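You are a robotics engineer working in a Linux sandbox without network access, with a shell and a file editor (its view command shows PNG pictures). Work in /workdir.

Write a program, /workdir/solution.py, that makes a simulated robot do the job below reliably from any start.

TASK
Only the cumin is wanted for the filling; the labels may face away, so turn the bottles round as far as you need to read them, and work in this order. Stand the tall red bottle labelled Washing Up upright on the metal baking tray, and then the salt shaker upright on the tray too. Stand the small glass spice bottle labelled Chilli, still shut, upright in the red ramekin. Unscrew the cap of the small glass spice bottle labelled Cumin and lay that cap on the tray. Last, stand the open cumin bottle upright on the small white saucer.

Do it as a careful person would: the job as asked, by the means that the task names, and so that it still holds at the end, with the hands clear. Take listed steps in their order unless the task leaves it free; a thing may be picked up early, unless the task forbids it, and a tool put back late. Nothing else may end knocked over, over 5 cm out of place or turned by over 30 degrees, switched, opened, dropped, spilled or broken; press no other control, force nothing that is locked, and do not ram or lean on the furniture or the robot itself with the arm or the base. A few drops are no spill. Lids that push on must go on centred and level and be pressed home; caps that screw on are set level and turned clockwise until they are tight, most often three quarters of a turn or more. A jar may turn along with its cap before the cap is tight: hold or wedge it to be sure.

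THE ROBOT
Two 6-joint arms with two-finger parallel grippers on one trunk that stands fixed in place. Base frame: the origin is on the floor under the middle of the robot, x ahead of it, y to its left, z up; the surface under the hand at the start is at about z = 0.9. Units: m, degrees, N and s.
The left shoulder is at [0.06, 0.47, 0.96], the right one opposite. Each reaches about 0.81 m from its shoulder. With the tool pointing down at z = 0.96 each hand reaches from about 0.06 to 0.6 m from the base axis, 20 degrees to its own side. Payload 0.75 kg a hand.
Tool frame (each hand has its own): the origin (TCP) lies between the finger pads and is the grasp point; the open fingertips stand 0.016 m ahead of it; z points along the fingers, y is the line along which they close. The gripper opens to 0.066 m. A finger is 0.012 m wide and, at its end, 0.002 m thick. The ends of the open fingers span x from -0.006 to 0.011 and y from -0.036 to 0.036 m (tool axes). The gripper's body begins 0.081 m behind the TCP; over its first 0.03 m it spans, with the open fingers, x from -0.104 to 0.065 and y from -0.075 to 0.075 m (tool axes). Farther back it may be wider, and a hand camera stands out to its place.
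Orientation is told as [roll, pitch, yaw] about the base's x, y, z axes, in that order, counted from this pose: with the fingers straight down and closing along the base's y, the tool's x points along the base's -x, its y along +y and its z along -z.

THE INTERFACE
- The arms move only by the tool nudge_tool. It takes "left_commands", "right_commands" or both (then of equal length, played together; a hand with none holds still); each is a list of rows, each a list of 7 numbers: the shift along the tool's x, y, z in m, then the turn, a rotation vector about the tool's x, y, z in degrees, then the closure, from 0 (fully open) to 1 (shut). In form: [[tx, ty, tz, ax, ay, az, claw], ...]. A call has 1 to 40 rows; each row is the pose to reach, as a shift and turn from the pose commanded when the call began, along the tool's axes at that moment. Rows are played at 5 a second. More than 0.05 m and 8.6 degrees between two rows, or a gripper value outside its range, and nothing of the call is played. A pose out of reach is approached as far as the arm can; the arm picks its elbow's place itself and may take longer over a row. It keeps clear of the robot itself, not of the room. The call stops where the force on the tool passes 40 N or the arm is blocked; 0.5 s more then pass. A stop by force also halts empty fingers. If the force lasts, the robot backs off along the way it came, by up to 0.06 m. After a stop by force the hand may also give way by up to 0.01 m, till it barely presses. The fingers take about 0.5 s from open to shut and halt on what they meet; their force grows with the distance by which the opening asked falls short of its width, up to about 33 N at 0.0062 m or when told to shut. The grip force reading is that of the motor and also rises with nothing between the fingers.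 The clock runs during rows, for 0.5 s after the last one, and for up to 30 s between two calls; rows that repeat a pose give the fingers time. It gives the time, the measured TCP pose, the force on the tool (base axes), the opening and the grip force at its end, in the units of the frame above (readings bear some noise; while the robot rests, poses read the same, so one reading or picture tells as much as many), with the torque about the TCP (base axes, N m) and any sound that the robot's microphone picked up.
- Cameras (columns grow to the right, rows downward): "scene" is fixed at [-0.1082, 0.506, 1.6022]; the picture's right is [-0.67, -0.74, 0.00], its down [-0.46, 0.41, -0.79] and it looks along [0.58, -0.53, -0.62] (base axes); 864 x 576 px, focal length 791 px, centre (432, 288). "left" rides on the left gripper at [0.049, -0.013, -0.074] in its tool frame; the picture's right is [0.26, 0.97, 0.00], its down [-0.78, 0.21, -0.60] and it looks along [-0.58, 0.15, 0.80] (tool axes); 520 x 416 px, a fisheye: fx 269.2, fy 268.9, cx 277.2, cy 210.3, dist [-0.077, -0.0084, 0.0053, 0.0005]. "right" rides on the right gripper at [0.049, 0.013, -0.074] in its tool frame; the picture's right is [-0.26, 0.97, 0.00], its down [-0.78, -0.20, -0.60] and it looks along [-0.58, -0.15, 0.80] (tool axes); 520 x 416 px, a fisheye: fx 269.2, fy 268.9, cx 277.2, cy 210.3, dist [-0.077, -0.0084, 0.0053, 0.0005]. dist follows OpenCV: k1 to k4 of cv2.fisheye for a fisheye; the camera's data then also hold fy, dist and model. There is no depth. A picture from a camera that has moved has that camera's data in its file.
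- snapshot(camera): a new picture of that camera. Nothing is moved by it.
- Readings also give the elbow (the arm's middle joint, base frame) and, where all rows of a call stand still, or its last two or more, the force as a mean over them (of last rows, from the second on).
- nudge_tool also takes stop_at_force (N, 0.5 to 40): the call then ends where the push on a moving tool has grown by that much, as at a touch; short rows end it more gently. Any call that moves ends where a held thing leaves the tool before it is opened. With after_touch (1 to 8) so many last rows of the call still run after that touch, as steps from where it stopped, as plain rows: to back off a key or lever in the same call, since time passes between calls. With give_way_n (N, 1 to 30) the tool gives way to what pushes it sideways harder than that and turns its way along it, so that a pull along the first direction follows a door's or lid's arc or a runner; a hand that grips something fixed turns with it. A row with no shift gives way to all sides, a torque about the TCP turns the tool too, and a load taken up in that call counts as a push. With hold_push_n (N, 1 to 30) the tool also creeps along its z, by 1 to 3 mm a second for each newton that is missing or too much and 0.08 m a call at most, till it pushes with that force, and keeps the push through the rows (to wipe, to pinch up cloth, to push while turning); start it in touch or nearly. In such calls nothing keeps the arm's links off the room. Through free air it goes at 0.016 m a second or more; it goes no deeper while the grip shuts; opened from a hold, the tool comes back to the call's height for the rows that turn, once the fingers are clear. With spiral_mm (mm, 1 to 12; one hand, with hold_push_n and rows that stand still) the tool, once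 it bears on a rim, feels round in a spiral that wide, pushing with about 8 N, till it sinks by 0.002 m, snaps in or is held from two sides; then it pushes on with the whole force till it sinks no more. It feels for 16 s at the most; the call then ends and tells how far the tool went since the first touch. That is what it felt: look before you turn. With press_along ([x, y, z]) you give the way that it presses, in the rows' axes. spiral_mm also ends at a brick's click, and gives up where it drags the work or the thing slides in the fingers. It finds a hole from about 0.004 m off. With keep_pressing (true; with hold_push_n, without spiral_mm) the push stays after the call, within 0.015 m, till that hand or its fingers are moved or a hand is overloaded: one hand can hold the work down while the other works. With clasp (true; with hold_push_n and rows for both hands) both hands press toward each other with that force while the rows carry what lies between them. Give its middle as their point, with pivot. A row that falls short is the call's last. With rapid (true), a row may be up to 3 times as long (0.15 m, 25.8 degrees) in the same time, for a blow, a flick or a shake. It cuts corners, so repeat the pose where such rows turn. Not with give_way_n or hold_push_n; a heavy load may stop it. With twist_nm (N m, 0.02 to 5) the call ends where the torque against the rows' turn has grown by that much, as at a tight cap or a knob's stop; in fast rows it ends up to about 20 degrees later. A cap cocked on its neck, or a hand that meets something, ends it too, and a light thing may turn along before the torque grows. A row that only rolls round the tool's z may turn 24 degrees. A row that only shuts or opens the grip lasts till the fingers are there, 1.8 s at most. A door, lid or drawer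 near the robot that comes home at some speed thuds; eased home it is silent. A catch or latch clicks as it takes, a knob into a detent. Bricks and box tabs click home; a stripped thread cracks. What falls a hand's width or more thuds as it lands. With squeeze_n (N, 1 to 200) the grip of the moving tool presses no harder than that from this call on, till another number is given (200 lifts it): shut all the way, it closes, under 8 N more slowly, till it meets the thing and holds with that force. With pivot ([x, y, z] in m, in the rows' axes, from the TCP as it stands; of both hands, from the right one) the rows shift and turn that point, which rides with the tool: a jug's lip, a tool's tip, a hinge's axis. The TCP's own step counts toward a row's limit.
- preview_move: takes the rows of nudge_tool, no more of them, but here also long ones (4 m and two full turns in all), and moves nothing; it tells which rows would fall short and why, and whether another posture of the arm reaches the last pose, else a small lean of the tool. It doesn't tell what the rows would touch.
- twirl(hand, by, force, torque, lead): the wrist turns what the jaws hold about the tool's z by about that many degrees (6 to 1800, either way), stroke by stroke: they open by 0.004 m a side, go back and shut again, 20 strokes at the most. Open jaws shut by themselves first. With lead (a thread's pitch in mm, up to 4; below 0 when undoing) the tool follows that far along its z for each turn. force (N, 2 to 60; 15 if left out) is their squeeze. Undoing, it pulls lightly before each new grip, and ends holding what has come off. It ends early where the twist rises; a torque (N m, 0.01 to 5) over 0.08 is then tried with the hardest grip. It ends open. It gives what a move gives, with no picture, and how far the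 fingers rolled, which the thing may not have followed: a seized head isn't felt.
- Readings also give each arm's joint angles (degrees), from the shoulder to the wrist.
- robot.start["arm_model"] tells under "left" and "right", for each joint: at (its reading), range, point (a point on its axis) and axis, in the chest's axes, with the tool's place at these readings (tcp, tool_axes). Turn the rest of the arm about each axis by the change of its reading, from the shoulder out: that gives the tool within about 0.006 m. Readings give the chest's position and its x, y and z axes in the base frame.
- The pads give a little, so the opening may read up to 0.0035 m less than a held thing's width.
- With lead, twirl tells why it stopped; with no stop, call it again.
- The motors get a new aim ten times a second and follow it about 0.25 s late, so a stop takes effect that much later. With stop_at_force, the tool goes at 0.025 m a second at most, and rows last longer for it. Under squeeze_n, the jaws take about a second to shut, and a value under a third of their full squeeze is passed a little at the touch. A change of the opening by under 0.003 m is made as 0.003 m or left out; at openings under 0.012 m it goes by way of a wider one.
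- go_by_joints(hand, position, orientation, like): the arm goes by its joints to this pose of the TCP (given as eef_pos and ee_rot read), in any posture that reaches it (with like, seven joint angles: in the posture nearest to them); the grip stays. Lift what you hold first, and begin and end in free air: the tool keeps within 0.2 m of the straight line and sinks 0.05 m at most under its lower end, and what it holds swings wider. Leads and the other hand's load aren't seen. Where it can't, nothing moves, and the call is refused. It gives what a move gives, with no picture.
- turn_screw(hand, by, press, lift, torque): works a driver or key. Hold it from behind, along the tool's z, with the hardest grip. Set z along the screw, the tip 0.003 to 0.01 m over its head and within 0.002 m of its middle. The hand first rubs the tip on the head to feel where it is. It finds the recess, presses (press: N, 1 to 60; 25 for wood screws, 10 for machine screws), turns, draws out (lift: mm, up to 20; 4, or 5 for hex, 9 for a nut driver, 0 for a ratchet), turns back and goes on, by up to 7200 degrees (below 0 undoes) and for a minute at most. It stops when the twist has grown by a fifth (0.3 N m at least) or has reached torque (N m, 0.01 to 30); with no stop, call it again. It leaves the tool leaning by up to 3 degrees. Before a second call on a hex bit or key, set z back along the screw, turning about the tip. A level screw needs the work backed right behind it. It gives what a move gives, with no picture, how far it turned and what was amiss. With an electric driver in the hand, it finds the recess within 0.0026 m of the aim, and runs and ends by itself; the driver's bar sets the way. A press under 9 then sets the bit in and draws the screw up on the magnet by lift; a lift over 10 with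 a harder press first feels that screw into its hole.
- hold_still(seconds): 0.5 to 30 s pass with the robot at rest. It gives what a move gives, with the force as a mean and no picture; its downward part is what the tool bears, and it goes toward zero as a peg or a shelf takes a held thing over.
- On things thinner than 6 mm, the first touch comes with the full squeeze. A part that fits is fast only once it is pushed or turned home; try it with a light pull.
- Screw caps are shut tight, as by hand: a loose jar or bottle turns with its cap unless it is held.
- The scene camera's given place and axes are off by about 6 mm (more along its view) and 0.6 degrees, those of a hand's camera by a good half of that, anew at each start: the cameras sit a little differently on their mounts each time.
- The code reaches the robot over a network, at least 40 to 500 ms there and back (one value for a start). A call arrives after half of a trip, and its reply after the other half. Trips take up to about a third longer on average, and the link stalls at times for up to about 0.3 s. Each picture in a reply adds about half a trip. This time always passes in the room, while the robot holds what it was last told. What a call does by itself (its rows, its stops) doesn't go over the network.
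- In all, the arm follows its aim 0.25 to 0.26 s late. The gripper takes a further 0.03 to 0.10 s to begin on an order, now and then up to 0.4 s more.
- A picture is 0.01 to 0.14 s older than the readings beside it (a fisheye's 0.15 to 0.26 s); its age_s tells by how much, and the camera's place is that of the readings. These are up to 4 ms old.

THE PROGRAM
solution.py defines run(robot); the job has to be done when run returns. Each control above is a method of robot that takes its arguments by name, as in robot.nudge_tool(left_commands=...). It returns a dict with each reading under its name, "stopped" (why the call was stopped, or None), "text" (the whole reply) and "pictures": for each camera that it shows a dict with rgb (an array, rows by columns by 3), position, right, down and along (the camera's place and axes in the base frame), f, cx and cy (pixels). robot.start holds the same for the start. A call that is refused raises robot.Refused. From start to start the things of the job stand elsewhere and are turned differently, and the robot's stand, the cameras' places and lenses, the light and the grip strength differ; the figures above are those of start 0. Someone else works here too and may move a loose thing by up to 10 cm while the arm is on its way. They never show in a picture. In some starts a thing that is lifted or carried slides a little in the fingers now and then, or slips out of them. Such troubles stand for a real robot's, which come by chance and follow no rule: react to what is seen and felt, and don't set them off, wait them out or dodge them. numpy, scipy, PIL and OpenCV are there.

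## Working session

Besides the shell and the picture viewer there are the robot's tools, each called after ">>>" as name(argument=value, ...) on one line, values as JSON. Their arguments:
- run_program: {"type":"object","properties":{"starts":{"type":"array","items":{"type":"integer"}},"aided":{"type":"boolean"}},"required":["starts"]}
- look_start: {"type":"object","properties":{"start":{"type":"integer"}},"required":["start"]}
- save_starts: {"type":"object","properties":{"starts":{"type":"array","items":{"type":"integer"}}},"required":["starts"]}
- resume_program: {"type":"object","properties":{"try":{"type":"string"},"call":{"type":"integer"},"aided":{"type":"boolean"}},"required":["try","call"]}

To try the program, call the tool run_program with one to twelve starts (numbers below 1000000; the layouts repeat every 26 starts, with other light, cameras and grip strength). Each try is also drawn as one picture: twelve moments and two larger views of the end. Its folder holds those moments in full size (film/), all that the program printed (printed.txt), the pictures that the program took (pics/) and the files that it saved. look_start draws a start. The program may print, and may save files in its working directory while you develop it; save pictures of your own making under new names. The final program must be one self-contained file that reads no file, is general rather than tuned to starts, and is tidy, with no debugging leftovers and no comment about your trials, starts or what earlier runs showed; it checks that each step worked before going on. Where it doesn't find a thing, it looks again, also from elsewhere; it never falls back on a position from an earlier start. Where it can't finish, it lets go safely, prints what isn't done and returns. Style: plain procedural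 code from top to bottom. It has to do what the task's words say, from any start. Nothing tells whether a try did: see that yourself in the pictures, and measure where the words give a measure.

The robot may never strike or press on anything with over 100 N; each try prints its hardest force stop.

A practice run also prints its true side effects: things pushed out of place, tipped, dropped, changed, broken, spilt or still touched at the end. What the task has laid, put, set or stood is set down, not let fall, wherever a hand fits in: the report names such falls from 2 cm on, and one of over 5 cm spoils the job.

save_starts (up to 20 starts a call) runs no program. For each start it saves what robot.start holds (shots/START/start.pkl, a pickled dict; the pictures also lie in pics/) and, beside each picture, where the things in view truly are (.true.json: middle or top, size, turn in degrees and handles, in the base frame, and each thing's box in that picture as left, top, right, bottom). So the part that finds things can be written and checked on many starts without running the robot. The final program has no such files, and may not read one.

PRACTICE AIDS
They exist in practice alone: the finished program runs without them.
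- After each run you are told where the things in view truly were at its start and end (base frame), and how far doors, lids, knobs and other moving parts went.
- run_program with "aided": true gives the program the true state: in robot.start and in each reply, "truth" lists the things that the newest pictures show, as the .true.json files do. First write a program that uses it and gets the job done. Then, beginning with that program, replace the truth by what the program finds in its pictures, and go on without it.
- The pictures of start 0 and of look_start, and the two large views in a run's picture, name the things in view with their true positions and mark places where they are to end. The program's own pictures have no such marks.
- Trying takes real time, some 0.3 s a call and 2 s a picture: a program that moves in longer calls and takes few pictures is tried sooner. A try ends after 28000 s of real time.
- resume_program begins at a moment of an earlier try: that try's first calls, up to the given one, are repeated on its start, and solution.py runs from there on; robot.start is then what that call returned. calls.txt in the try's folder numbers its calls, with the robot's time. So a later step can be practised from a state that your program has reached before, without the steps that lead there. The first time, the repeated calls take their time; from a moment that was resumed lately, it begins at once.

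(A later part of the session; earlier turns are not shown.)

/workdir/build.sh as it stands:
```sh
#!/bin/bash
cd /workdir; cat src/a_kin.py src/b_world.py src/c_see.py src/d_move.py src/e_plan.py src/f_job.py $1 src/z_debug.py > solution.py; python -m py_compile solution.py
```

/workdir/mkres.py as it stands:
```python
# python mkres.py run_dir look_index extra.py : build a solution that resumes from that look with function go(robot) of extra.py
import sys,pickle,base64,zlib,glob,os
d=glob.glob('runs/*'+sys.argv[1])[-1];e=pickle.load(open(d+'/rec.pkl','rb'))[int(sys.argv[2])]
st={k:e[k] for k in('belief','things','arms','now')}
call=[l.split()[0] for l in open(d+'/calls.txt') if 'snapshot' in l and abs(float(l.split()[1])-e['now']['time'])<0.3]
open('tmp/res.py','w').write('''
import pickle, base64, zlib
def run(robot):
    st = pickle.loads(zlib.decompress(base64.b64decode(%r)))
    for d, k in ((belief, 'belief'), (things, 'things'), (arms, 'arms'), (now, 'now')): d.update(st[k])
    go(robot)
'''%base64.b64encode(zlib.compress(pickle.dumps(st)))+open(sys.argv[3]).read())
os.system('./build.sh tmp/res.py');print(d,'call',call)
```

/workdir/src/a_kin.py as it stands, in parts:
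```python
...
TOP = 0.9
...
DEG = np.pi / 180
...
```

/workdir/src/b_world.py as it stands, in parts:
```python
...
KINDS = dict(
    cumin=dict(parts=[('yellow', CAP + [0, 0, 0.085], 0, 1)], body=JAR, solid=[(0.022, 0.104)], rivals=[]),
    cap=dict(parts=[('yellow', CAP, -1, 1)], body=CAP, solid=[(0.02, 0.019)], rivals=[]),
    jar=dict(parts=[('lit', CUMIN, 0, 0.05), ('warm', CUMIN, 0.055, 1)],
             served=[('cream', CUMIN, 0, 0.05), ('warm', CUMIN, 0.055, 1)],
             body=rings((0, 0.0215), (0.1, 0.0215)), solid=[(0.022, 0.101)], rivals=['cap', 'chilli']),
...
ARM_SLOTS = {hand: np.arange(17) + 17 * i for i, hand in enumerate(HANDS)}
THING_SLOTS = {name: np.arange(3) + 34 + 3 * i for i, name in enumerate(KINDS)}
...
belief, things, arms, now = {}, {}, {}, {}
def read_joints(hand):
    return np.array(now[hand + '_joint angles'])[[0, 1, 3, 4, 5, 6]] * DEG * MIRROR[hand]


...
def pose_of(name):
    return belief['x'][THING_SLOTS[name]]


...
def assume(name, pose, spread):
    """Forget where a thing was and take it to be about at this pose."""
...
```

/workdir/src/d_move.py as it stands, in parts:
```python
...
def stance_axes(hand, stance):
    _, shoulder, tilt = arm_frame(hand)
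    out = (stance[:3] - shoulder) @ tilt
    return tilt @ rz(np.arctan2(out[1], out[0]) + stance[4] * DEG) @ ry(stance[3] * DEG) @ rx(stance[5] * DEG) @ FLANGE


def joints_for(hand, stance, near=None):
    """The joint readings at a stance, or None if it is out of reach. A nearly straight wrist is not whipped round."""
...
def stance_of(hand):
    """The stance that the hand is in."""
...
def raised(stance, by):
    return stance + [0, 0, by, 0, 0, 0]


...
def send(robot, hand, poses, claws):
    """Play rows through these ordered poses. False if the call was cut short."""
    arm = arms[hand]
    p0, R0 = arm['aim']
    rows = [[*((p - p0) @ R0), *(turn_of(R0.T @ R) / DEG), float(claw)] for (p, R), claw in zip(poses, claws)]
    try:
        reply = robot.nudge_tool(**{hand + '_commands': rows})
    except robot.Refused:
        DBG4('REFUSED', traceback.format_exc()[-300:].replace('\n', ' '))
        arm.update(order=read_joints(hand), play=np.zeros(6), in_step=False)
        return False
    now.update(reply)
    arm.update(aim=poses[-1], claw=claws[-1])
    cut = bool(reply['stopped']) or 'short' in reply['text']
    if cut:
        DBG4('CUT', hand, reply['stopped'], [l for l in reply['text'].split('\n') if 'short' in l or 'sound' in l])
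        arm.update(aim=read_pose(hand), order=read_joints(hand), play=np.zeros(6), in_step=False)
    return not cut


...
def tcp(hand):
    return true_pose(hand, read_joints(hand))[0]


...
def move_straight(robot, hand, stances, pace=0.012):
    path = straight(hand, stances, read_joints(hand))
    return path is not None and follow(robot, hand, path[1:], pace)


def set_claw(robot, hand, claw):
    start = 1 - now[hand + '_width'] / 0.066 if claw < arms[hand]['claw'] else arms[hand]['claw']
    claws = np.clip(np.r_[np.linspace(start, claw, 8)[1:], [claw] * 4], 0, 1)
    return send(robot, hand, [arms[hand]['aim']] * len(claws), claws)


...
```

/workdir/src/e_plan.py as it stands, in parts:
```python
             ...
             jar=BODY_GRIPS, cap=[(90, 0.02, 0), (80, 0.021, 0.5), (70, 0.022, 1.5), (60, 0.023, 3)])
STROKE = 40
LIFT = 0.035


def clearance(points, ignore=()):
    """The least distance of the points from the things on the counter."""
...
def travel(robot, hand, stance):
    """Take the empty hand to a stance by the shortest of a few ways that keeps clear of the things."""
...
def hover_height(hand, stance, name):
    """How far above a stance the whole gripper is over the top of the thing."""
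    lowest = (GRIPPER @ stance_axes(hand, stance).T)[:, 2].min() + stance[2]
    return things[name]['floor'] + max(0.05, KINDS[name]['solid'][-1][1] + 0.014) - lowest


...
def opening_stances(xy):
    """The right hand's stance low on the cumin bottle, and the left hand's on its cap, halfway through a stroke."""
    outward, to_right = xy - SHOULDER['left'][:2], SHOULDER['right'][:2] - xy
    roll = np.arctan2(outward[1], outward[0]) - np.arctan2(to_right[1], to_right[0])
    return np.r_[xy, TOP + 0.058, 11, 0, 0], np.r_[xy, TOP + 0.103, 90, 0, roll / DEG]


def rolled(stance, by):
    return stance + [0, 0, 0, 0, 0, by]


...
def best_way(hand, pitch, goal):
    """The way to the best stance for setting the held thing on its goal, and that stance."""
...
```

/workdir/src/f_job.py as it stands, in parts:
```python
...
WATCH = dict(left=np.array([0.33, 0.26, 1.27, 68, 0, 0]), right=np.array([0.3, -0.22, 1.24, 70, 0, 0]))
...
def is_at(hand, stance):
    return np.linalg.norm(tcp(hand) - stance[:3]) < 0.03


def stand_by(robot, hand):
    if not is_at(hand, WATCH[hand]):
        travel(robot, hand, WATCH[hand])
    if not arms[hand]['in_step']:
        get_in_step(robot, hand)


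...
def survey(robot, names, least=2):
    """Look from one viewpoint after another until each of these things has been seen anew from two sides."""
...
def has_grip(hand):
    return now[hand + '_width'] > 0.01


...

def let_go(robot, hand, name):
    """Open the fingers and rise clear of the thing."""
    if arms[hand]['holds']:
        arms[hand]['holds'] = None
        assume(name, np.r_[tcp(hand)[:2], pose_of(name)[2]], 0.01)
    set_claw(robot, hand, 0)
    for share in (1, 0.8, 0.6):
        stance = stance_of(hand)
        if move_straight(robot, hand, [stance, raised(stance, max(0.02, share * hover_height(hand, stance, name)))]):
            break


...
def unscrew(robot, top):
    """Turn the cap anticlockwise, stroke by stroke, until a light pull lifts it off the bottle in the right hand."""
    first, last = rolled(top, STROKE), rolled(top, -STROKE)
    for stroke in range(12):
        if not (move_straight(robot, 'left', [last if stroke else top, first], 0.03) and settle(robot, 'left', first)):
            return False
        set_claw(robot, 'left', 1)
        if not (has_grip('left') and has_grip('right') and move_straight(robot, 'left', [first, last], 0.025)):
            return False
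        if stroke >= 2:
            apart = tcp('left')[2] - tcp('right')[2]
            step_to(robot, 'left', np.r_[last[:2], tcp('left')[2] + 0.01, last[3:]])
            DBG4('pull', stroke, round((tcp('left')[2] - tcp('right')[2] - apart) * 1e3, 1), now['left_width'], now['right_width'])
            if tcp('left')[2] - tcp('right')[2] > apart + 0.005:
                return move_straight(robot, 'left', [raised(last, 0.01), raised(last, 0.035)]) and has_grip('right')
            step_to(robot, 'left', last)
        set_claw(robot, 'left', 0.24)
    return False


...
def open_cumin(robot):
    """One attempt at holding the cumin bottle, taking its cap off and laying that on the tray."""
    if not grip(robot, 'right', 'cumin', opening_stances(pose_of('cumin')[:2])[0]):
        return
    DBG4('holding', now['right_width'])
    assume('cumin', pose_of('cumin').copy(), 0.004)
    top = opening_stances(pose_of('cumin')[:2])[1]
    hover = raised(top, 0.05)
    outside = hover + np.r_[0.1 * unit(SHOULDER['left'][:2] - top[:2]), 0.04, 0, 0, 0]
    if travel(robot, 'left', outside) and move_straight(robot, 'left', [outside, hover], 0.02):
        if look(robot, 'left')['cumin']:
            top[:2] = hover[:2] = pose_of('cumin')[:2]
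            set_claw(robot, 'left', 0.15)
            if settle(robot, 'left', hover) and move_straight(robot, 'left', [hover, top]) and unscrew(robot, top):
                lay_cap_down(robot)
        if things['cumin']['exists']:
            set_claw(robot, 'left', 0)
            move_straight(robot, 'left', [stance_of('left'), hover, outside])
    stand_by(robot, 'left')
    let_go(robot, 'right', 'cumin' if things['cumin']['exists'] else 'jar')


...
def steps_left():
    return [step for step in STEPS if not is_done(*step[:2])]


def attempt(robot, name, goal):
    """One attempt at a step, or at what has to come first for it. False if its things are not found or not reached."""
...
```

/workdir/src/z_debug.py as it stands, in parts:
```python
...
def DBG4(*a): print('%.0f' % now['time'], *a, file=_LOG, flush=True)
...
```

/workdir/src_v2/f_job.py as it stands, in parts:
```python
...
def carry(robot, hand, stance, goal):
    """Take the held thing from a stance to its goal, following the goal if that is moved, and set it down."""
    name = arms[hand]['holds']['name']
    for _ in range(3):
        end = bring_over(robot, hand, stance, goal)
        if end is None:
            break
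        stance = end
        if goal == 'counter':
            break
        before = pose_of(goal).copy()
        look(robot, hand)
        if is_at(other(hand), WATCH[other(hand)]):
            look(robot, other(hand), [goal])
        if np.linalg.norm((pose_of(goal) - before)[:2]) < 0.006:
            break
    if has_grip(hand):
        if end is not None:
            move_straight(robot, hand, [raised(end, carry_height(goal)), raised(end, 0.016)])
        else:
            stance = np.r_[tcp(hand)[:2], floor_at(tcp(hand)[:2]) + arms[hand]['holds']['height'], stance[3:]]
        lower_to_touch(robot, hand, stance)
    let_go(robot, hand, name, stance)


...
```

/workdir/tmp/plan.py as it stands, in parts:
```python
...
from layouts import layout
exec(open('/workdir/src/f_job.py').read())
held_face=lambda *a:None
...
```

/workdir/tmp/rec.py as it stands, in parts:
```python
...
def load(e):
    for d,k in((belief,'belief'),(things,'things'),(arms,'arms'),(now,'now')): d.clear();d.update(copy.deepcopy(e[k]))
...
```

View /workdir/runs/015_start905751/film/11_467s.png

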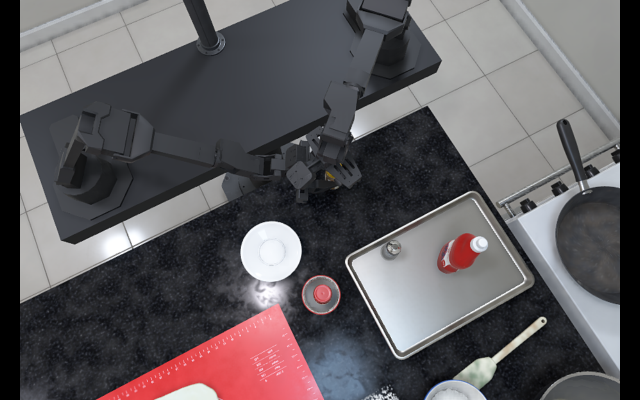

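```bash
cd /workdir && cp -r src src_v3 && python - <<'E'
import re
def sub(f,a,b):
    s=open(f).read(); assert s.count(a)==1,(f,a,s.count(a)); open(f,'w').write(s.replace(a,b))
sub('src/e_plan.py',"return np.r_[xy, TOP + 0.058, 11, 0, 0], np.r_[xy, TOP + 0.103, 90, 0, roll / DEG]","return np.r_[xy, TOP + 0.056, 12.5, 0, 0], np.r_[xy, TOP + 0.1065, 90, 0, roll / DEG]")
sub('src/f_job.py','''def let_go(robot, hand, name):
    """Open the fingers and rise clear of the thing."""
    if arms[hand]['holds']:
        arms[hand]['holds'] = None
        assume(name, np.r_[tcp(hand)[:2], pose_of(name)[2]], 0.01)
    set_claw(robot, hand, 0)
    for share in (1, 0.8, 0.6):
        stance = stance_of(hand)
        if move_straight(robot, hand, [stance, raised(stance, max(0.02, share * hover_height(hand, stance, name)))]):
            break
''','''def let_go(robot, hand, name, claw=0):
    """Free the fingers from a thing and rise straight up until they are clear of it."""
    if arms[hand]['holds']:
        arms[hand]['holds'] = None
        assume(name, np.r_[tcp(hand)[:2], pose_of(name)[2]], 0.01)
    if has_grip(hand):
        set_claw(robot, hand, claw)
    for share in (1, 0.8, 0.6):
        stance = stance_of(hand)
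        if move_straight(robot, hand, [stance, raised(stance, max(0.02, share * hover_height(hand, stance, name)))]):
            break
    if arms[hand]['claw']:
        set_claw(robot, hand, 0)
''')
sub('src/f_job.py','''            set_claw(robot, 'left', 0)
            move_straight(robot, 'left', [stance_of('left'), hover, outside])
''','''            let_go(robot, 'left', 'cumin', AJAR)
''')
sub('src/f_job.py',"set_claw(robot, 'left', 0.24)","set_claw(robot, 'left', AJAR)")
sub('src/e_plan.py',"STROKE = 40\nLIFT = 0.035\n","STROKE = 40   # degrees that the wrist rolls to either side on the cap\nAJAR = 0.24   # closure that just frees the cap\nLIFT = 0.035  # height at which things are carried\n")
sub('src/f_job.py','''    if not is_at(hand, WATCH[hand]):
        travel(robot, hand, WATCH[hand])
''','''    for _ in range(3):
        if is_at(hand, WATCH[hand]) or travel(robot, hand, WATCH[hand]):
            break
''')
s=open('src/d_move.py').read().replace("traceback.format_exc()[-300:].replace('\\n', ' ')","traceback.format_exc().split('\\n')[-2]");open('src/d_move.py','w').write(s)
E
python tmp/two.py | sed 's/np.float64//g'; python tmp/plan.py 2>&1 | tail -30 | cut -c1-200
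```

```text
-60 [((1.2), 'rail', 'back'), ((9.0), 'f2', 'f1'), ((10.7), 'f2', 'back'), ((31.9), 'f1', 'f2')]
-40 [((9.5), 'f2', 'f1'), ((16.5), 'f2', 'back'), ((18.0), 'rail', 'back'), ((26.7), 'back', 'back')]
-20 [((13.1), 'f2', 'f1'), ((13.7), 'back', 'back'), ((23.2), 'f1', 'f2'), ((33.1), 'f2', 'back')]
0 [((14.4), 'back', 'back'), ((18.2), 'f1', 'f2'), ((18.4), 'f2', 'f1'), ((44.3), 'f1', 'back')]
20 [((12.9), 'f1', 'f2'), ((13.9), 'back', 'back'), ((23.3), 'f2', 'f1'), ((31.8), 'f1', 'back')]
40 [((9.7), 'f1', 'f2'), ((15.5), 'f1', 'back'), ((16.3), 'rail', 'back'), ((27.9), 'f2', 'f1')]
60 [((1.2), 'rail', 'back'), ((9.1), 'f1', 'f2'), ((10.6), 'f1', 'back'), ((32.0), 'f2', 'f1')]
0 bot l0.3 p20 h200 s0 b62 | sal l0.4 p45 h55 s0 b78 | chi r0.9 p30 h70 s0 b68 | cum l0.0 p30 h61 s0 b107 | True | cap 1.7 p80 b57 | jar l0.0 p30 h61 s0 b65 1s
1 bot l0.3 p20 h200 s0 b62 | sal l3.4 p45 h55 s-40 b61 det | chi r0.9 p30 h70 s0 b68 | cum l0.0 p30 h61 s0 b118 | True | cap 1.7 p80 b57 | jar l0.0 p30 h61 s0 b65 1s
2 bot l0.3 p20 h200 s0 b62 | sal l0.2 p45 h55 s0 b69 det | chi l1.8 p22 h70 s0 b48 | cap 1.7 p80 b57 | jar l0.0 p30 h61 s0 b65 1s
3 bot l0.3 p20 h200 s0 b62 | sal l0.0 p45 h55 s0 b75 | chi r0.9 p30 h70 s0 b68 | cum l0.0 p30 h61 s0 b108 | True | cap 1.7 p80 b57 | jar l0.0 p30 h61 s0 b65 1s
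4 bot l0.3 p20 h200 s0 b62 | sal l2.1 p55 h59 s-20 b61 det | chi r1.5 p30 h70 s-20 b63 det | cum l0.0 p30 h61 s0 b108 | True | cap 1.7 p80 b57 | jar l0.0 p30 h61 s0 b65 1s
5 bot l0.3 p20 h200 s0 b62 | sal l0.2 p45 h55 s0 b69 det | chi r0.9 p30 h70 s0 b68 | cum l0.0 p30 h61 s0 b123 | True | cap 1.7 p80 b57 | jar l0.0 p30 h61 s0 b65 1s
6 bot l0.3 p20 h200 s0 b62 | sal l0.0 p45 h55 s0 b75 | chi l1.8 p22 h70 s0 b48 | cum l0.0 p30 h61 s0 b101 | True | cap 1.7 p80 b57 | jar l0.0 p30 h61 s0 b65 1s
7 bot l0.3 p20 h200 s0 b62 | sal l0.3 p45 h55 s0 b60 +30 det | chi r0.9 p30 h70 s0 b68 | cum l0.0 p30 h61 s0 b121 | True | cap 1.7 p80 b57 | jar l0.0 p30 h61 s0 b65 1s
8 bot l0.3 p20 h200 s0 b62 | sal l0.6 p45 h55 s0 b75 det | chi r0.9 p30 h70 s0 b68 | cap 1.7 p80 b57 | jar l0.0 p30 h61 s0 b65 1s
9 bot l0.3 p20 h200 s0 b62 | sal l0.8 p45 h55 s0 b55 +30 det | chi r0.9 p30 h70 s0 b68 | cum l0.0 p30 h61 s0 b119 | True | cap 1.7 p80 b57 | jar l0.0 p30 h61 s0 b65 1s
10 bot l0.3 p20 h200 s0 b62 | sal l0.0 p45 h55 s0 b75 | chi r0.9 p30 h70 s0 b68 | cum l0.0 p30 h61 s0 b96 | True | cap 1.7 p80 b57 | jar l0.0 p30 h61 s0 b65 1s
11 bot l0.3 p20 h200 s0 b62 | sal l0.8 p45 h55 s-20 b69 det | chi r0.9 p30 h70 s0 b68 | cap 1.7 p80 b57 | jar l0.0 p30 h61 s0 b65 1s
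12 bot l1.5 p10 h200 s0 b57 det | sal l2.2 p35 h55 s0 b48 +30 det | chilli NONE | chi l0.0 p30 h70 s0 b106 | chi r6.9 p22 h70 s-40 b47 +30 det | cum l0.0 p30 h61 s0 b104 | True | cap 6.0 p70 b56 | jar
13 bot l0.2 p30 h200 s0 b63 | sal l0.2 p45 h55 s0 b75 +30 det | chi l0.9 p30 h70 s0 b55 | cum l0.0 p30 h61 s0 b123 | True | cap 2.9 p70 b74 | jar l0.0 p30 h61 s0 b80 1s
14 bot l1.1 p20 h200 s0 b58 | sal l2.6 p35 h55 s0 b51 +30 det | chilli NONE | chi l0.0 p30 h70 s0 b108 | chi r1.1 p30 h70 s0 b51 | cum l0.0 p30 h61 s0 b96 | True | cap 5.5 p70 b55 | jar r0.0 p30 h61 s
15 bot l1.1 p20 h200 s0 b58 | sal l0.2 p45 h55 s0 b66 | chi r1.1 p30 h70 s0 b51 | cap 5.5 p70 b55 | jar r0.0 p30 h61 s0 b72 0s
16 bot l0.3 p20 h200 s0 b62 | sal l0.0 p45 h55 s0 b75 det | chi r5.5 p22 h70 s-20 b54 +30 det | cum l0.0 p30 h61 s0 b98 | True | cap 1.7 p80 b57 | jar l0.0 p30 h61 s0 b65 1s
17 bot l0.2 p30 h200 s0 b63 | sal l2.8 p45 h55 s-40 b82 | chi r0.9 p30 h70 s0 b55 | cap 2.9 p70 b74 | jar l0.0 p30 h61 s0 b80 0s
18 bot l1.5 p10 h200 s0 b57 | sal l3.3 p35 h55 s0 b41 +30 det | chilli NONE | chi l0.0 p30 h70 s0 b103 | chi r1.2 p30 h70 s0 b59 +30 | cum l0.0 p30 h61 s0 b89 | True | cap 6.0 p70 b56 | jar r0.0 p30 h
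19 bot l1.5 p10 h200 s0 b57 | sal l2.8 p45 h55 s0 b63 det | chi r0.9 p30 h70 s0 b64 | cum l0.0 p30 h61 s0 b101 | True | cap 6.0 p70 b56 | jar r0.0 p30 h61 s0 b72 1s
20 bot l1.5 p10 h200 s0 b57 | sal l0.3 p35 h55 s0 b61 | chi r4.1 p22 h70 s40 b56 | cum l0.0 p30 h61 s0 b116 | True | cap 6.0 p70 b56 | jar r0.0 p30 h61 s0 b72 1s
21 bot l0.7 p20 h200 s0 b58 | sal l2.7 p45 h55 s-40 b68 | chi r2.1 p22 h70 s0 b46 | cap 4.6 p70 b56 | jar l0.0 p30 h61 s0 b70 0s
22 bot l0.3 p20 h200 s0 b62 | sal l0.0 p45 h55 s0 b75 | chi r0.9 p30 h70 s0 b68 | cap 1.7 p80 b57 | jar l0.0 p30 h61 s0 b65 1s
23 bot l0.3 p20 h200 s0 b62 | sal l0.0 p45 h55 s0 b75 | chi r0.9 p30 h70 s0 b68 | cap 1.7 p80 b57 | jar l0.0 p30 h61 s0 b65 1s
24 bot l0.3 p20 h200 s0 b62 | sal l0.8 p45 h55 s-20 b69 det | chi r1.1 p30 h70 s0 b59 | cap 1.7 p80 b57 | jar l0.0 p30 h61 s0 b65 1s
25 bot l1.5 p10 h200 s0 b57 | sal l0.9 p35 h55 s0 b53 det | chi r0.9 p30 h70 s0 b64 | cum l0.0 p30 h61 s0 b102 | True | cap 6.0 p70 b56 | jar r0.0 p30 h61 s0 b72 1s
```

```bash
cd /workdir && cat > tmp/x2.py <<'E'
def rest(robot):
    for _ in range(24):
        if not steps_left():
            survey(robot, KINDS)
        if not steps_left() or not attempt(robot, *steps_left()[0][:2]):
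            break
    for _, _, words in steps_left():
        print('Not done:', words)
_uns = unscrew
_n = [0]
def unscrew(robot, top):
    _n[0] += 1
    if _n[0] == 1:
        R = stance_axes('left', rolled(top, STROKE))
        top = top + np.r_[0.012 * R[:, 0], 0, 0, 0] + [0, 0, -0.004, 0, 0, 0]
    r = _uns(robot, top)
    DBG4('UNSCREW', r, np.round(stance_of('left'), 3))
    return r
def go(robot):
    stand_by(robot, 'right')
    rest(robot)
E
python mkres.py 014_start905751 34 tmp/x2.py
```

```text
runs/014_start905751 call ['145']
```

>>> resume_program(try="014_start905751", call=145)

```text
start 905751: the program ran to its end; ended at 650 s after 143 calls; force stops 0; side effects: none; picture: runs/016_start905751/film.png
truly, at the start (base frame, m): washing-up liquid middle [0.373, 0.327, 1.012], turned -57.0 degrees; baking tray middle [0.71, 0.23, 0.909], turned -90.0 degrees; salt shaker middle [0.43, 0.21, 0.944], turned 90.0 degrees; spice jar middle [0.521, 0.055, 0.95], turned 121.0 degrees; ramekin middle [0.63, -0.05, 0.923], turned -90.0 degrees; spice jar middle [0.395, 0.116, 0.95], turned -178.0 degrees; saucer middle [0.48, -0.11, 0.91], turned -90.0 degrees; lid middle [0.395, 0.116, 0.994], turned -178.0 degrees; lid middle [0.521, 0.055, 0.994], turned 121.0 degrees
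truly, at the end (base frame, m): washing-up liquid middle [0.696, 0.269, 1.016], turned -52.0 degrees; baking tray middle [0.71, 0.23, 0.909], turned -90.0 degrees; salt shaker middle [0.615, 0.147, 0.948], turned 94.0 degrees; spice jar middle [0.632, -0.047, 0.958], turned 109.0 degrees; ramekin middle [0.63, -0.05, 0.923], turned -90.0 degrees; spice jar middle [0.479, -0.109, 0.956], turned 166.0 degrees; saucer middle [0.48, -0.11, 0.91], turned -90.0 degrees; lid middle [0.632, -0.047, 1.002], turned 109.0 degrees
truly, parts that move: top left chest drawer slides from 0 (shut) to 475 (open) mm: 0 at the start, 0 to 0 on the way, 0 at the end; cooker oven dial turns from 0 (shut) to 260 (open) degrees: 0 at the start, 0 to 0 on the way, 0 at the end; second left chest drawer slides from 0 (shut) to 475 (open) mm: 0 at the start, 0 to 0 on the way, 0 at the end; cooker front right knob turns from 180 (shut) to 0 (open) degrees: 180 at the start, 180 to 180 on the way, 180 at the end; cooker back right knob turns from 180 (shut) to 0 (open) degrees: 180 at the start, 180 to 180 on the way, 180 at the end
```

```bash
cd /workdir && cat runs/016_start905751/log.txt | cut -c1-170 | grep -vE 'face|look#' | awk '/  down/{d=$0;next} {if(d)print d; d=""; print}'
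```

```text
289 travel right [0.3, -0.22, 1.24, 70.0, 0.0, 0.0] 0.176
292 travel right [0.382, 0.085, 1.063, 50.0, 0.0, 0.0] 0.032
298 travel right [0.4, 0.115, 1.063, 12.5, 0.0, 0.0] 0.026
304 settled right 1 [-1.7  0.2 -0.1]
308 settled right 0 [-0.3 -0.5  0.3]
312 closed right cumin 0.04 32.8
312 holding 0.04
312 travel left [0.331, 0.187, 1.096, 90.0, 0.0, 73.888] 0.068
327 settled left 1 [-0.6  0.2  0.2]
336 settled left 1 [-0.9  1.3 -2.2]
341 CUT left stopped in row 8 (left hand): the arm was blocked (hand on the other arm); the commanded pose is now the measured one []
341 UNSCREW False [  0.415   0.123   1.002  89.757   0.    100.783]
351 travel left [0.33, 0.26, 1.27, 68.0, 0.0, 0.0] 0.01
365 travel right [0.3, -0.22, 1.24, 70.0, 0.0, 0.0] 0.045
367 CUT right None ["right hand out of reach, approached as far as the arm can: row 2 (row 2: the arm can't take that pose from this posture; short by 0.012 m and 2.0 deg
367 travel right [0.3, -0.22, 1.24, 70.0, 0.0, 0.0] 0.054
376 travel left [0.3, 0.39, 1.28, 72.0, 0.0, 0.0] 0.23
381 travel left [0.33, 0.26, 1.27, 68.0, 0.0, 0.0] 0.23
384 SURVEY 3 missing []
384 travel right [0.382, 0.085, 1.063, 50.0, 0.0, 0.0] 0.032
391 travel right [0.399, 0.115, 1.063, 12.5, 0.0, 0.0] 0.026
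395 settled right 0 [-0.2 -0.5 -0.4]
399 settled right 0 [-0.5  0.2  0.6]
402 closed right cumin 0.0392 32.1
402 holding 0.0392
402 travel left [0.33, 0.187, 1.096, 90.0, 0.0, 73.825] 0.068
417 settled left 1 [ 0.6 -0.7  0.5]
424 settled left 0 [ 0.2  0.5 -1.3]
444 settled left 1 [-0.2 -1.9  0.7]
462 settled left 0 [-1.6 -0.2 -1.3]
472 pull 2 1.2 0.0377 0.0392
483 settled left 0 [-1.1 -0.2  1.9]
494 pull 3 6.2 0.0377 0.0392
496 UNSCREW True [ 0.396  0.114  1.043 90.106  0.    34.088]
503 way [[0.445, 0.2, 1.044, 90.006, 0.0, 0.244], [0.445, 0.2, 0.955, 90.006, 0.0, 0.244], [0.534, 0.275, 0.963, 80.003, 10.0, 0.122], [0.622, 0.35, 0.972, 70.0, 20.0, 0.
510 settled left 0 [ 0.3 -0.7  1.3]
510 carried 0.0377
523   down [1.1 0.7 8.4] [-19.7, 3.6, 3.0] 0.0377
530 travel left [0.33, 0.26, 1.27, 68.0, 0.0, 0.0] 0.009
543 travel right [0.3, -0.22, 1.24, 70.0, 0.0, 0.0] 0.037
551 travel left [0.3, 0.39, 1.28, 72.0, 0.0, 0.0] 0.234
556 travel left [0.33, 0.26, 1.27, 68.0, 0.0, 0.0] 0.233
560 SURVEY 3 missing []
560 PLAN jar saucer 0.0 right [0.4, 0.114, 0.962, 30.0, 0.0, 0.0]
560 travel right [0.382, 0.083, 1.032, 50.0, 0.0, 0.0] 0.012
566 travel right [0.399, 0.115, 1.032, 30.0, 0.0, 0.0] 0.006
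572 settled right 0 [-0.1  0.  -1.3]
575 settled right 0 [ 1.7 -0.8  0.6]
579 closed right jar 0.04 33.0
583 lifted 0.04
584 slide 0 1.0 1.0 0.04
584 way [[0.4, 0.115, 0.996, 30.188, 0.039, -0.217], [0.4, 0.115, 0.997, 30.188, 0.039, -0.217], [0.443, 0.004, 1.007, 30.094, 0.02, -0.108], [0.485, -0.108, 1.017, 30.0,
590 settled right 0 [ 1.4 -0.6 -0.5]
590 carried 0.04
594 slide 0 0.96 0.96 0.04
609   down [-0.3  1.4  0.6] [-3.6, -4.1, 7.4] 0.04
616 travel right [0.3, -0.22, 1.24, 70.0, 0.0, 0.0] 0.006
623 SURVEY 2 missing []
627 travel left [0.3, 0.39, 1.28, 72.0, 0.0, 0.0] 0.256
632 travel left [0.27, 0.14, 1.24, 68.0, 0.0, 0.0] 0.237
637 travel left [0.33, 0.26, 1.27, 68.0, 0.0, 0.0] 0.236
641 travel right [0.29, -0.06, 1.2, 64.0, 0.0, 0.0] 0.165
646 travel right [0.3, -0.22, 1.24, 70.0, 0.0, 0.0] 0.167
650 SURVEY 5 missing []
650 cpu 5.738372729
```

```bash
cd /workdir && grep -l "take that pose" runs/*/log.txt; grep -h "CUT" runs/01[2-6]*/log.txt | cut -c1-150 | sed -E 's/^[0-9]+ //; s/row [0-9]+/row N/g' | sort | uniq -c | sort -rn | head -20; python - <<'E'
import sys; sys.path.insert(0,'/workdir/tmp')
from rec import *
D=pickle.load(open('runs/016_start905751/rec.pkl','rb'))
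for e in D[:6]:
    load(e);print(e['hand'],round(now['time']),np.round(read_joints('right')/DEG,1))
load(D[1]);hold=opening_stances(pose_of('cumin')[:2])[0]
for dz in np.arange(0,.12,.015): print(round(dz,3),np.round(joints_for('right',raised(hold,dz))/DEG,1))
print(np.round(joints_for('right',WATCH['right'])/DEG,1), np.round(belief['x'][ARM_SLOTS['right']][:6]/DEG,1))
E
```

```text
runs/012_start126/log.txt
runs/016_start905751/log.txt
      4 CUT left stopped in row N (left hand): the held thing left the tool; the commanded pose is now the measured one []
      3 CUT left stopped in row N (left hand): the force on the tool passed its limit at 40 N (the readings are from after the stop) (hand on the other ar
      3 CUT left stopped in row N (left hand): the arm was blocked (hand on the other arm); the commanded pose is now the measured one []
      2 CUT right stopped in row N (right hand): the force on the tool passed its limit at 40 N (the readings are from after the stop) (hand on the other 
      1 CUT right stopped in row N (right hand): the held thing left the tool; the commanded pose is now the measured one []
      1 CUT right None ['right hand out of reach, approached as far as the arm can: row N (row N: the arm would meet the other arm; short by 0.024 m and 0
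      1 CUT right None ['right hand out of reach, approached as far as the arm can: row N (row N: the arm would meet the other arm; short by 0.021 m and 2
      1 CUT right None ['right hand out of reach, approached as far as the arm can: row N (row N: the arm would meet the other arm; short by 0.003 m and
      1 CUT right None ["right hand out of reach, approached as far as the arm can: row N (row N: the arm can't take that pose from this posture; short by
      1 CUT left stopped in row N (left hand): the force on the tool passed its limit at 40 N (the readings are from after the stop); the commanded pose i
      1 CUT left stopped in row N (left hand): the force on the tool passed its limit at 40 N (the readings are from after the stop); the commanded pose 
      1 CUT left None ["left hand out of reach, approached as far as the arm can: row N (row N: the arm can't take that pose from this posture; short by 0
right 298 [60.6 33.8 48.2 -1.  57.9 -1.1]
left 322 [ 60.5  37.4  85.6  -0.2 -20.4  -2. ]
left 374 [ 45.8  -8.7  62.3   1.1 103.5  -3.1]
right 376 [ 45.8  -8.6  62.4   1.1 103.5  -3.1]
left 381 [ 45.8  -8.6  62.5   1.1 103.5  -3.1]
right 391 [60.6 33.3 48.9 -1.1 57.8 -1.1]
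0.0 [ 60.6  37.4  85.3  -0.9 -20.   -1.2]
0.015 [ 60.6  35.8  84.8  -0.9 -18.   -1.2]
0.03 [ 60.6  34.4  84.2  -0.9 -16.   -1.2]
0.045 [ 60.7  33.   83.5  -0.9 -13.8  -1.2]
0.06 [ 60.7  31.8  82.5  -0.9 -11.7  -1.2]
0.075 [60.7 30.6 81.5 -0.9 -9.4 -1.2]
0.09 [60.7 29.5 80.3 -0.9 -7.1 -1.2]
0.105 [60.7 28.5 78.9 -0.9 -4.8 -1.2]Traceback (most recent call last):
  File "<stdin>", line 8, in <module>
NameError: name 'WATCH' is not defined
```

```bash
cd /workdir && sed -i 's/> apart + 0.005:/> apart + 0.004:/' src/f_job.py && cat > tmp/chaos.py <<'E'
_rng = []
def rng():
    if not _rng: _rng.append(np.random.default_rng(int(abs(belief['x'].sum()) * 1e7)))
    return _rng[0]
_carry, _attempt, _done = carry, attempt, set()
def carry(robot, hand, pitch, goal):
    if arms[hand]['holds']['name'] == 'cap' and 'drop' not in _done:
        _done.add('drop')
        way, end = best_way(hand, pitch, goal)
        k = int(rng().integers(0, 14))
        if k: move_straight(robot, hand, way[:k + 1], 0.016)
        set_claw(robot, hand, 0); set_claw(robot, hand, 1)
        DBG4('CHAOS drop', k, np.round(tcp(hand), 3))
    return _carry(robot, hand, pitch, goal)
def attempt(robot, name, goal):
    n = name if things[name]['exists'] else 'cumin'
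    if n not in _done:
        _done.add(n)
        if rng().random() < 0.5:
            who = goal if goal != 'tray' and rng().random() < 0.6 else n
            for _ in range(50):
                a, d = rng().uniform(0, 7), rng().uniform(0.02, 0.1)
                xy = pose_of(who)[:2] + d * np.array([np.cos(a), np.sin(a)])
                if clearance(np.r_[xy, TOP][None], [who]) > KINDS[who]['solid'][0][0] + 0.02 and xy[0] > 0.35:
                    belief['x'][THING_SLOTS[who][:2]] = xy
                    DBG4('CHAOS moved', who, round(d, 3), np.round(xy, 3))
                    break
    return _attempt(robot, name, goal)
E
./build.sh tmp/chaos.py
```

```text
(no output)
```

>>> run_program(starts=[0,2,4,7,14,20])

```text
start 0: the program ran to its end; ended at 783 s after 384 calls; force stops 2, the hardest at 45 N; side effects: none; picture: runs/017_start0/film.png
truly, at the start (base frame, m): washing-up liquid middle [0.36, 0.327, 1.012], turned 112.0 degrees; baking tray middle [0.66, 0.23, 0.909], turned -90.0 degrees; salt shaker middle [0.38, 0.21, 0.944], turned 90.0 degrees; spice jar middle [0.473, 0.101, 0.95], turned 132.0 degrees; ramekin middle [0.58, -0.05, 0.923], turned -90.0 degrees; spice jar middle [0.352, 0.114, 0.95], turned -95.0 degrees; saucer middle [0.43, -0.11, 0.91], turned -90.0 degrees; lid middle [0.352, 0.114, 0.994], turned -95.0 degrees; lid middle [0.473, 0.101, 0.994], turned 132.0 degrees; dough scrap middle [0.602, -0.595, 0.904]; dough round middle [0.624, -0.554, 0.906]; round dough cutter middle [0.652, -0.482, 0.925], turned -83.0 degrees; top left chest drawer middle [0.498, 0.175, 0.78], slid to 0.0 (shut 0.0, open 0.475); dough round middle [0.634, -0.614, 0.905]
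truly, at the end (base frame, m): washing-up liquid middle [0.684, 0.243, 1.016], turned 118.0 degrees; baking tray middle [0.66, 0.23, 0.909], turned -90.0 degrees; salt shaker middle [0.567, 0.189, 0.948], turned 100.0 degrees; spice jar middle [0.584, -0.05, 0.958], turned 96.0 degrees; ramekin middle [0.58, -0.05, 0.923], turned -90.0 degrees; spice jar middle [0.427, -0.108, 0.956], turned -82.0 degrees; saucer middle [0.43, -0.11, 0.91], turned -90.0 degrees; lid middle [0.584, -0.05, 1.002], turned 96.0 degrees; lid middle [0.593, 0.33, 0.913], turned 8.0 degrees
truly, parts that move: top left chest drawer slides from 0 (shut) to 475 (open) mm: 0 at the start, 0 to 0 on the way, 0 at the end; cooker oven dial turns from 0 (shut) to 260 (open) degrees: 0 at the start, 0 to 0 on the way, 0 at the end; second left chest drawer slides from 0 (shut) to 475 (open) mm: 0 at the start, 0 to 0 on the way, 0 at the end; third left chest drawer slides from 0 (shut) to 475 (open) mm: 0 at the start, 0 to 0 on the way, 0 at the end; cooker front right knob turns from 180 (shut) to 0 (open) degrees: 180 at the start, 180 to 180 on the way, 180 at the end

start 2: the program ran to its end; ended at 649 s after 314 calls; force stops 0; side effects: none; picture: runs/017_start2/film.png
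truly, at the start (base frame, m): washing-up liquid middle [0.371, 0.367, 1.012], turned 177.0 degrees; baking tray middle [0.66, 0.23, 0.909], turned -90.0 degrees; salt shaker middle [0.38, 0.21, 0.944], turned 90.0 degrees; spice jar middle [0.319, 0.042, 0.95], turned 153.0 degrees; ramekin middle [0.58, -0.05, 0.923], turned -90.0 degrees; spice jar middle [0.448, 0.154, 0.95], turned -72.0 degrees; saucer middle [0.43, -0.11, 0.91], turned -90.0 degrees; lid middle [0.448, 0.154, 0.994], turned -72.0 degrees; lid middle [0.319, 0.042, 0.994], turned 153.0 degrees; dough scrap middle [0.602, -0.595, 0.904]; dough round middle [0.624, -0.554, 0.906]; round dough cutter middle [0.652, -0.482, 0.925], turned -83.0 degrees; dough round middle [0.634, -0.614, 0.905]; top left chest drawer middle [0.498, 0.175, 0.78], slid to 0.0 (shut 0.0, open 0.475)
truly, at the end (base frame, m): washing-up liquid middle [0.689, 0.25, 1.016], turned 176.0 degrees; baking tray middle [0.66, 0.23, 0.909], turned -90.0 degrees; salt shaker middle [0.611, 0.152, 0.948], turned 99.0 degrees; spice jar middle [0.58, -0.048, 0.958], turned 130.0 degrees; ramekin middle [0.58, -0.05, 0.923], turned -90.0 degrees; spice jar middle [0.431, -0.11, 0.956], turned -85.0 degrees; saucer middle [0.43, -0.11, 0.91], turned -90.0 degrees; lid middle [0.58, -0.048, 1.002], turned 130.0 degrees
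truly, parts that move: top left chest drawer slides from 0 (shut) to 475 (open) mm: 0 at the start, 0 to 0 on the way, 0 at the end; cooker oven dial turns from 0 (shut) to 260 (open) degrees: 0 at the start, 0 to 0 on the way, 0 at the end; second left chest drawer slides from 0 (shut) to 475 (open) mm: 0 at the start, 0 to 0 on the way, 0 at the end; cooker front right knob turns from 180 (shut) to 0 (open) degrees: 180 at the start, 180 to 180 on the way, 180 at the end; third left chest drawer slides from 0 (shut) to 475 (open) mm: 0 at the start, 0 to 0 on the way, 0 at the end

start 4: the program ran to its end; ended at 593 s after 284 calls; force stops 0; side effects: none; picture: runs/017_start4/film.png
truly, at the start (base frame, m): washing-up liquid middle [0.31, 0.379, 1.012], turned -48.0 degrees; baking tray middle [0.66, 0.23, 0.909], turned -90.0 degrees; salt shaker middle [0.38, 0.21, 0.944], turned 90.0 degrees; spice jar middle [0.428, 0.059, 0.95], turned -9.0 degrees; ramekin middle [0.58, -0.05, 0.923], turned -90.0 degrees; spice jar middle [0.362, 0.144, 0.95], turned 127.0 degrees; saucer middle [0.43, -0.11, 0.91], turned -90.0 degrees; lid middle [0.362, 0.144, 0.994], turned 127.0 degrees; lid middle [0.428, 0.059, 0.994], turned -9.0 degrees; dough scrap middle [0.602, -0.595, 0.904]; top left chest drawer middle [0.498, 0.175, 0.78], slid to 0.0 (shut 0.0, open 0.475); dough round middle [0.624, -0.554, 0.906]; round dough cutter middle [0.652, -0.482, 0.925], turned -83.0 degrees; dough round middle [0.634, -0.614, 0.905]
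truly, at the end (base frame, m): washing-up liquid middle [0.688, 0.251, 1.016], turned -47.0 degrees; baking tray middle [0.66, 0.23, 0.909], turned -90.0 degrees; salt shaker middle [0.592, 0.152, 0.948], turned 116.0 degrees; spice jar middle [0.582, -0.05, 0.958], turned -27.0 degrees; ramekin middle [0.58, -0.05, 0.923], turned -90.0 degrees; spice jar middle [0.432, -0.109, 0.956], turned 120.0 degrees; saucer middle [0.43, -0.11, 0.91], turned -90.0 degrees; lid middle [0.582, -0.05, 1.002], turned -27.0 degrees
truly, parts that move: top left chest drawer slides from 0 (shut) to 475 (open) mm: 0 at the start, 0 to 0 on the way, 0 at the end; cooker oven dial turns from 0 (shut) to 260 (open) degrees: 0 at the start, 0 to 0 on the way, 0 at the end; second left chest drawer slides from 0 (shut) to 475 (open) mm: 0 at the start, 0 to 0 on the way, 0 at the end; cooker front right knob turns from 180 (shut) to 0 (open) degrees: 180 at the start, 180 to 180 on the way, 180 at the end; third left chest drawer slides from 0 (shut) to 475 (open) mm: 0 at the start, 0 to 0 on the way, 0 at the end

start 7: the program ran to its end; ended at 765 s after 338 calls; force stops 0; side effects: none; picture: runs/017_start7/film.png
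truly, at the start (base frame, m): washing-up liquid middle [0.439, 0.343, 1.012], turned 119.0 degrees; baking tray middle [0.66, 0.23, 0.909], turned -90.0 degrees; salt shaker middle [0.38, 0.21, 0.944], turned 90.0 degrees; spice jar middle [0.415, 0.047, 0.95], turned -50.0 degrees; ramekin middle [0.58, -0.05, 0.923], turned -90.0 degrees; spice jar middle [0.483, 0.228, 0.95], turned 119.0 degrees; saucer middle [0.43, -0.11, 0.91], turned -90.0 degrees; lid middle [0.483, 0.228, 0.994], turned 119.0 degrees; lid middle [0.415, 0.047, 0.994], turned -50.0 degrees; dough scrap middle [0.602, -0.595, 0.904]; top left chest drawer middle [0.498, 0.175, 0.78], slid to 0.0 (shut 0.0, open 0.475); dough round middle [0.624, -0.554, 0.906]; round dough cutter middle [0.652, -0.482, 0.925], turned -83.0 degrees; dough round middle [0.634, -0.614, 0.905]
truly, at the end (base frame, m): washing-up liquid middle [0.691, 0.251, 1.016], turned 119.0 degrees; baking tray middle [0.66, 0.23, 0.909], turned -90.0 degrees; salt shaker middle [0.609, 0.131, 0.948], turned 97.0 degrees; spice jar middle [0.58, -0.047, 0.958], turned -66.0 degrees; ramekin middle [0.581, -0.051, 0.923], turned -90.0 degrees; spice jar middle [0.43, -0.111, 0.956], turned 91.0 degrees; saucer middle [0.43, -0.11, 0.91], turned -90.0 degrees; lid middle [0.58, -0.047, 1.002], turned -66.0 degrees
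truly, parts that move: top left chest drawer slides from 0 (shut) to 475 (open) mm: 0 at the start, 0 to 0 on the way, 0 at the end; cooker oven dial turns from 0 (shut) to 260 (open) degrees: 0 at the start, 0 to 0 on the way, 0 at the end; cooker front right knob turns from 180 (shut) to 0 (open) degrees: 180 at the start, 180 to 180 on the way, 180 at the end; second left chest drawer slides from 0 (shut) to 475 (open) mm: 0 at the start, 0 to 0 on the way, 0 at the end; third left chest drawer slides from 0 (shut) to 475 (open) mm: 0 at the start, 0 to 0 on the way, 0 at the end

start 14: the program ran to its end; ended at 1175 s after 475 calls; force stops 0; side effects: none; picture: runs/017_start14/film.png
truly, at the start (base frame, m): washing-up liquid middle [0.422, 0.374, 1.012], turned -148.0 degrees; baking tray middle [0.71, 0.23, 0.909], turned -90.0 degrees; salt shaker middle [0.43, 0.21, 0.944], turned 90.0 degrees; spice jar middle [0.335, -0.061, 0.95], turned -43.0 degrees; ramekin middle [0.63, -0.05, 0.923], turned -90.0 degrees; spice jar middle [0.533, 0.202, 0.95], turned -179.0 degrees; saucer middle [0.48, -0.11, 0.91], turned -90.0 degrees; lid middle [0.533, 0.202, 0.994], turned -179.0 degrees; lid middle [0.335, -0.061, 0.994], turned -43.0 degrees; top left chest drawer middle [0.548, 0.175, 0.78], slid to 0.0 (shut 0.0, open 0.475); dough scrap middle [0.652, -0.595, 0.904]
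truly, at the end (base frame, m): washing-up liquid middle [0.698, 0.255, 1.016], turned -151.0 degrees; baking tray middle [0.71, 0.23, 0.909], turned -90.0 degrees; salt shaker middle [0.659, 0.089, 0.948], turned 92.0 degrees; spice jar middle [0.629, -0.047, 0.958], turned -63.0 degrees; ramekin middle [0.63, -0.05, 0.923], turned -90.0 degrees; spice jar middle [0.482, -0.111, 0.956], turned 146.0 degrees; saucer middle [0.48, -0.11, 0.91], turned -90.0 degrees; lid middle [0.629, -0.047, 1.002], turned -63.0 degrees
truly, parts that move: top left chest drawer slides from 0 (shut) to 475 (open) mm: 0 at the start, 0 to 0 on the way, 0 at the end; cooker oven dial turns from 0 (shut) to 260 (open) degrees: 0 at the start, 0 to 0 on the way, 0 at the end; second left chest drawer slides from 0 (shut) to 475 (open) mm: 0 at the start, 0 to 0 on the way, 0 at the end; cooker front right knob turns from 180 (shut) to 0 (open) degrees: 180 at the start, 180 to 180 on the way, 180 at the end; third left chest drawer slides from 0 (shut) to 475 (open) mm: 0 at the start, 0 to 0 on the way, 0 at the end; cooker back right knob turns from 180 (shut) to 0 (open) degrees: 180 at the start, 180 to 180 on the way, 180 at the end

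start 20: the program ran to its end; ended at 795 s after 378 calls; force stops 0; side effects: spice jar tipped; picture: runs/017_start20/film.png
truly, at the start (base frame, m): washing-up liquid middle [0.37, 0.344, 1.012], turned -118.0 degrees; baking tray middle [0.71, 0.18, 0.909], turned -90.0 degrees; salt shaker middle [0.43, 0.16, 0.944], turned 90.0 degrees; spice jar middle [0.394, 0.081, 0.95], turned -131.0 degrees; ramekin middle [0.63, -0.1, 0.923], turned -90.0 degrees; spice jar middle [0.478, 0.061, 0.95], turned 20.0 degrees; saucer middle [0.48, -0.16, 0.91], turned -90.0 degrees; lid middle [0.394, 0.081, 0.994], turned -131.0 degrees; lid middle [0.478, 0.061, 0.994], turned 20.0 degrees; top left chest drawer middle [0.548, 0.125, 0.78], slid to 0.0 (shut 0.0, open 0.475)
truly, at the end (base frame, m): washing-up liquid middle [0.72, 0.217, 1.016], turned -116.0 degrees; baking tray middle [0.71, 0.18, 0.909], turned -90.0 degrees; salt shaker middle [0.64, 0.101, 0.948], turned 97.0 degrees; spice jar middle [0.63, -0.098, 0.958], turned -156.0 degrees; ramekin middle [0.63, -0.1, 0.923], turned -90.0 degrees; spice jar middle [0.379, 0.106, 0.922], turned -27.0 degrees; saucer middle [0.488, -0.186, 0.91], turned -113.0 degrees; lid middle [0.63, -0.098, 1.002], turned -156.0 degrees
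truly, parts that move: top left chest drawer slides from 0 (shut) to 475 (open) mm: 0 at the start, 0 to 0 on the way, 0 at the end; cooker oven dial turns from 0 (shut) to 260 (open) degrees: 0 at the start, 0 to 0 on the way, 0 at the end; second left chest drawer slides from 0 (shut) to 475 (open) mm: 0 at the start, 0 to 0 on the way, 0 at the end; cooker front right knob turns from 180 (shut) to 0 (open) degrees: 180 at the start, 180 to 180 on the way, 180 at the end; third left chest drawer slides from 0 (shut) to 475 (open) mm: 0 at the start, 0 to 0 on the way, 0 at the end
Not done: stand the open cumin bottle on the saucer
```

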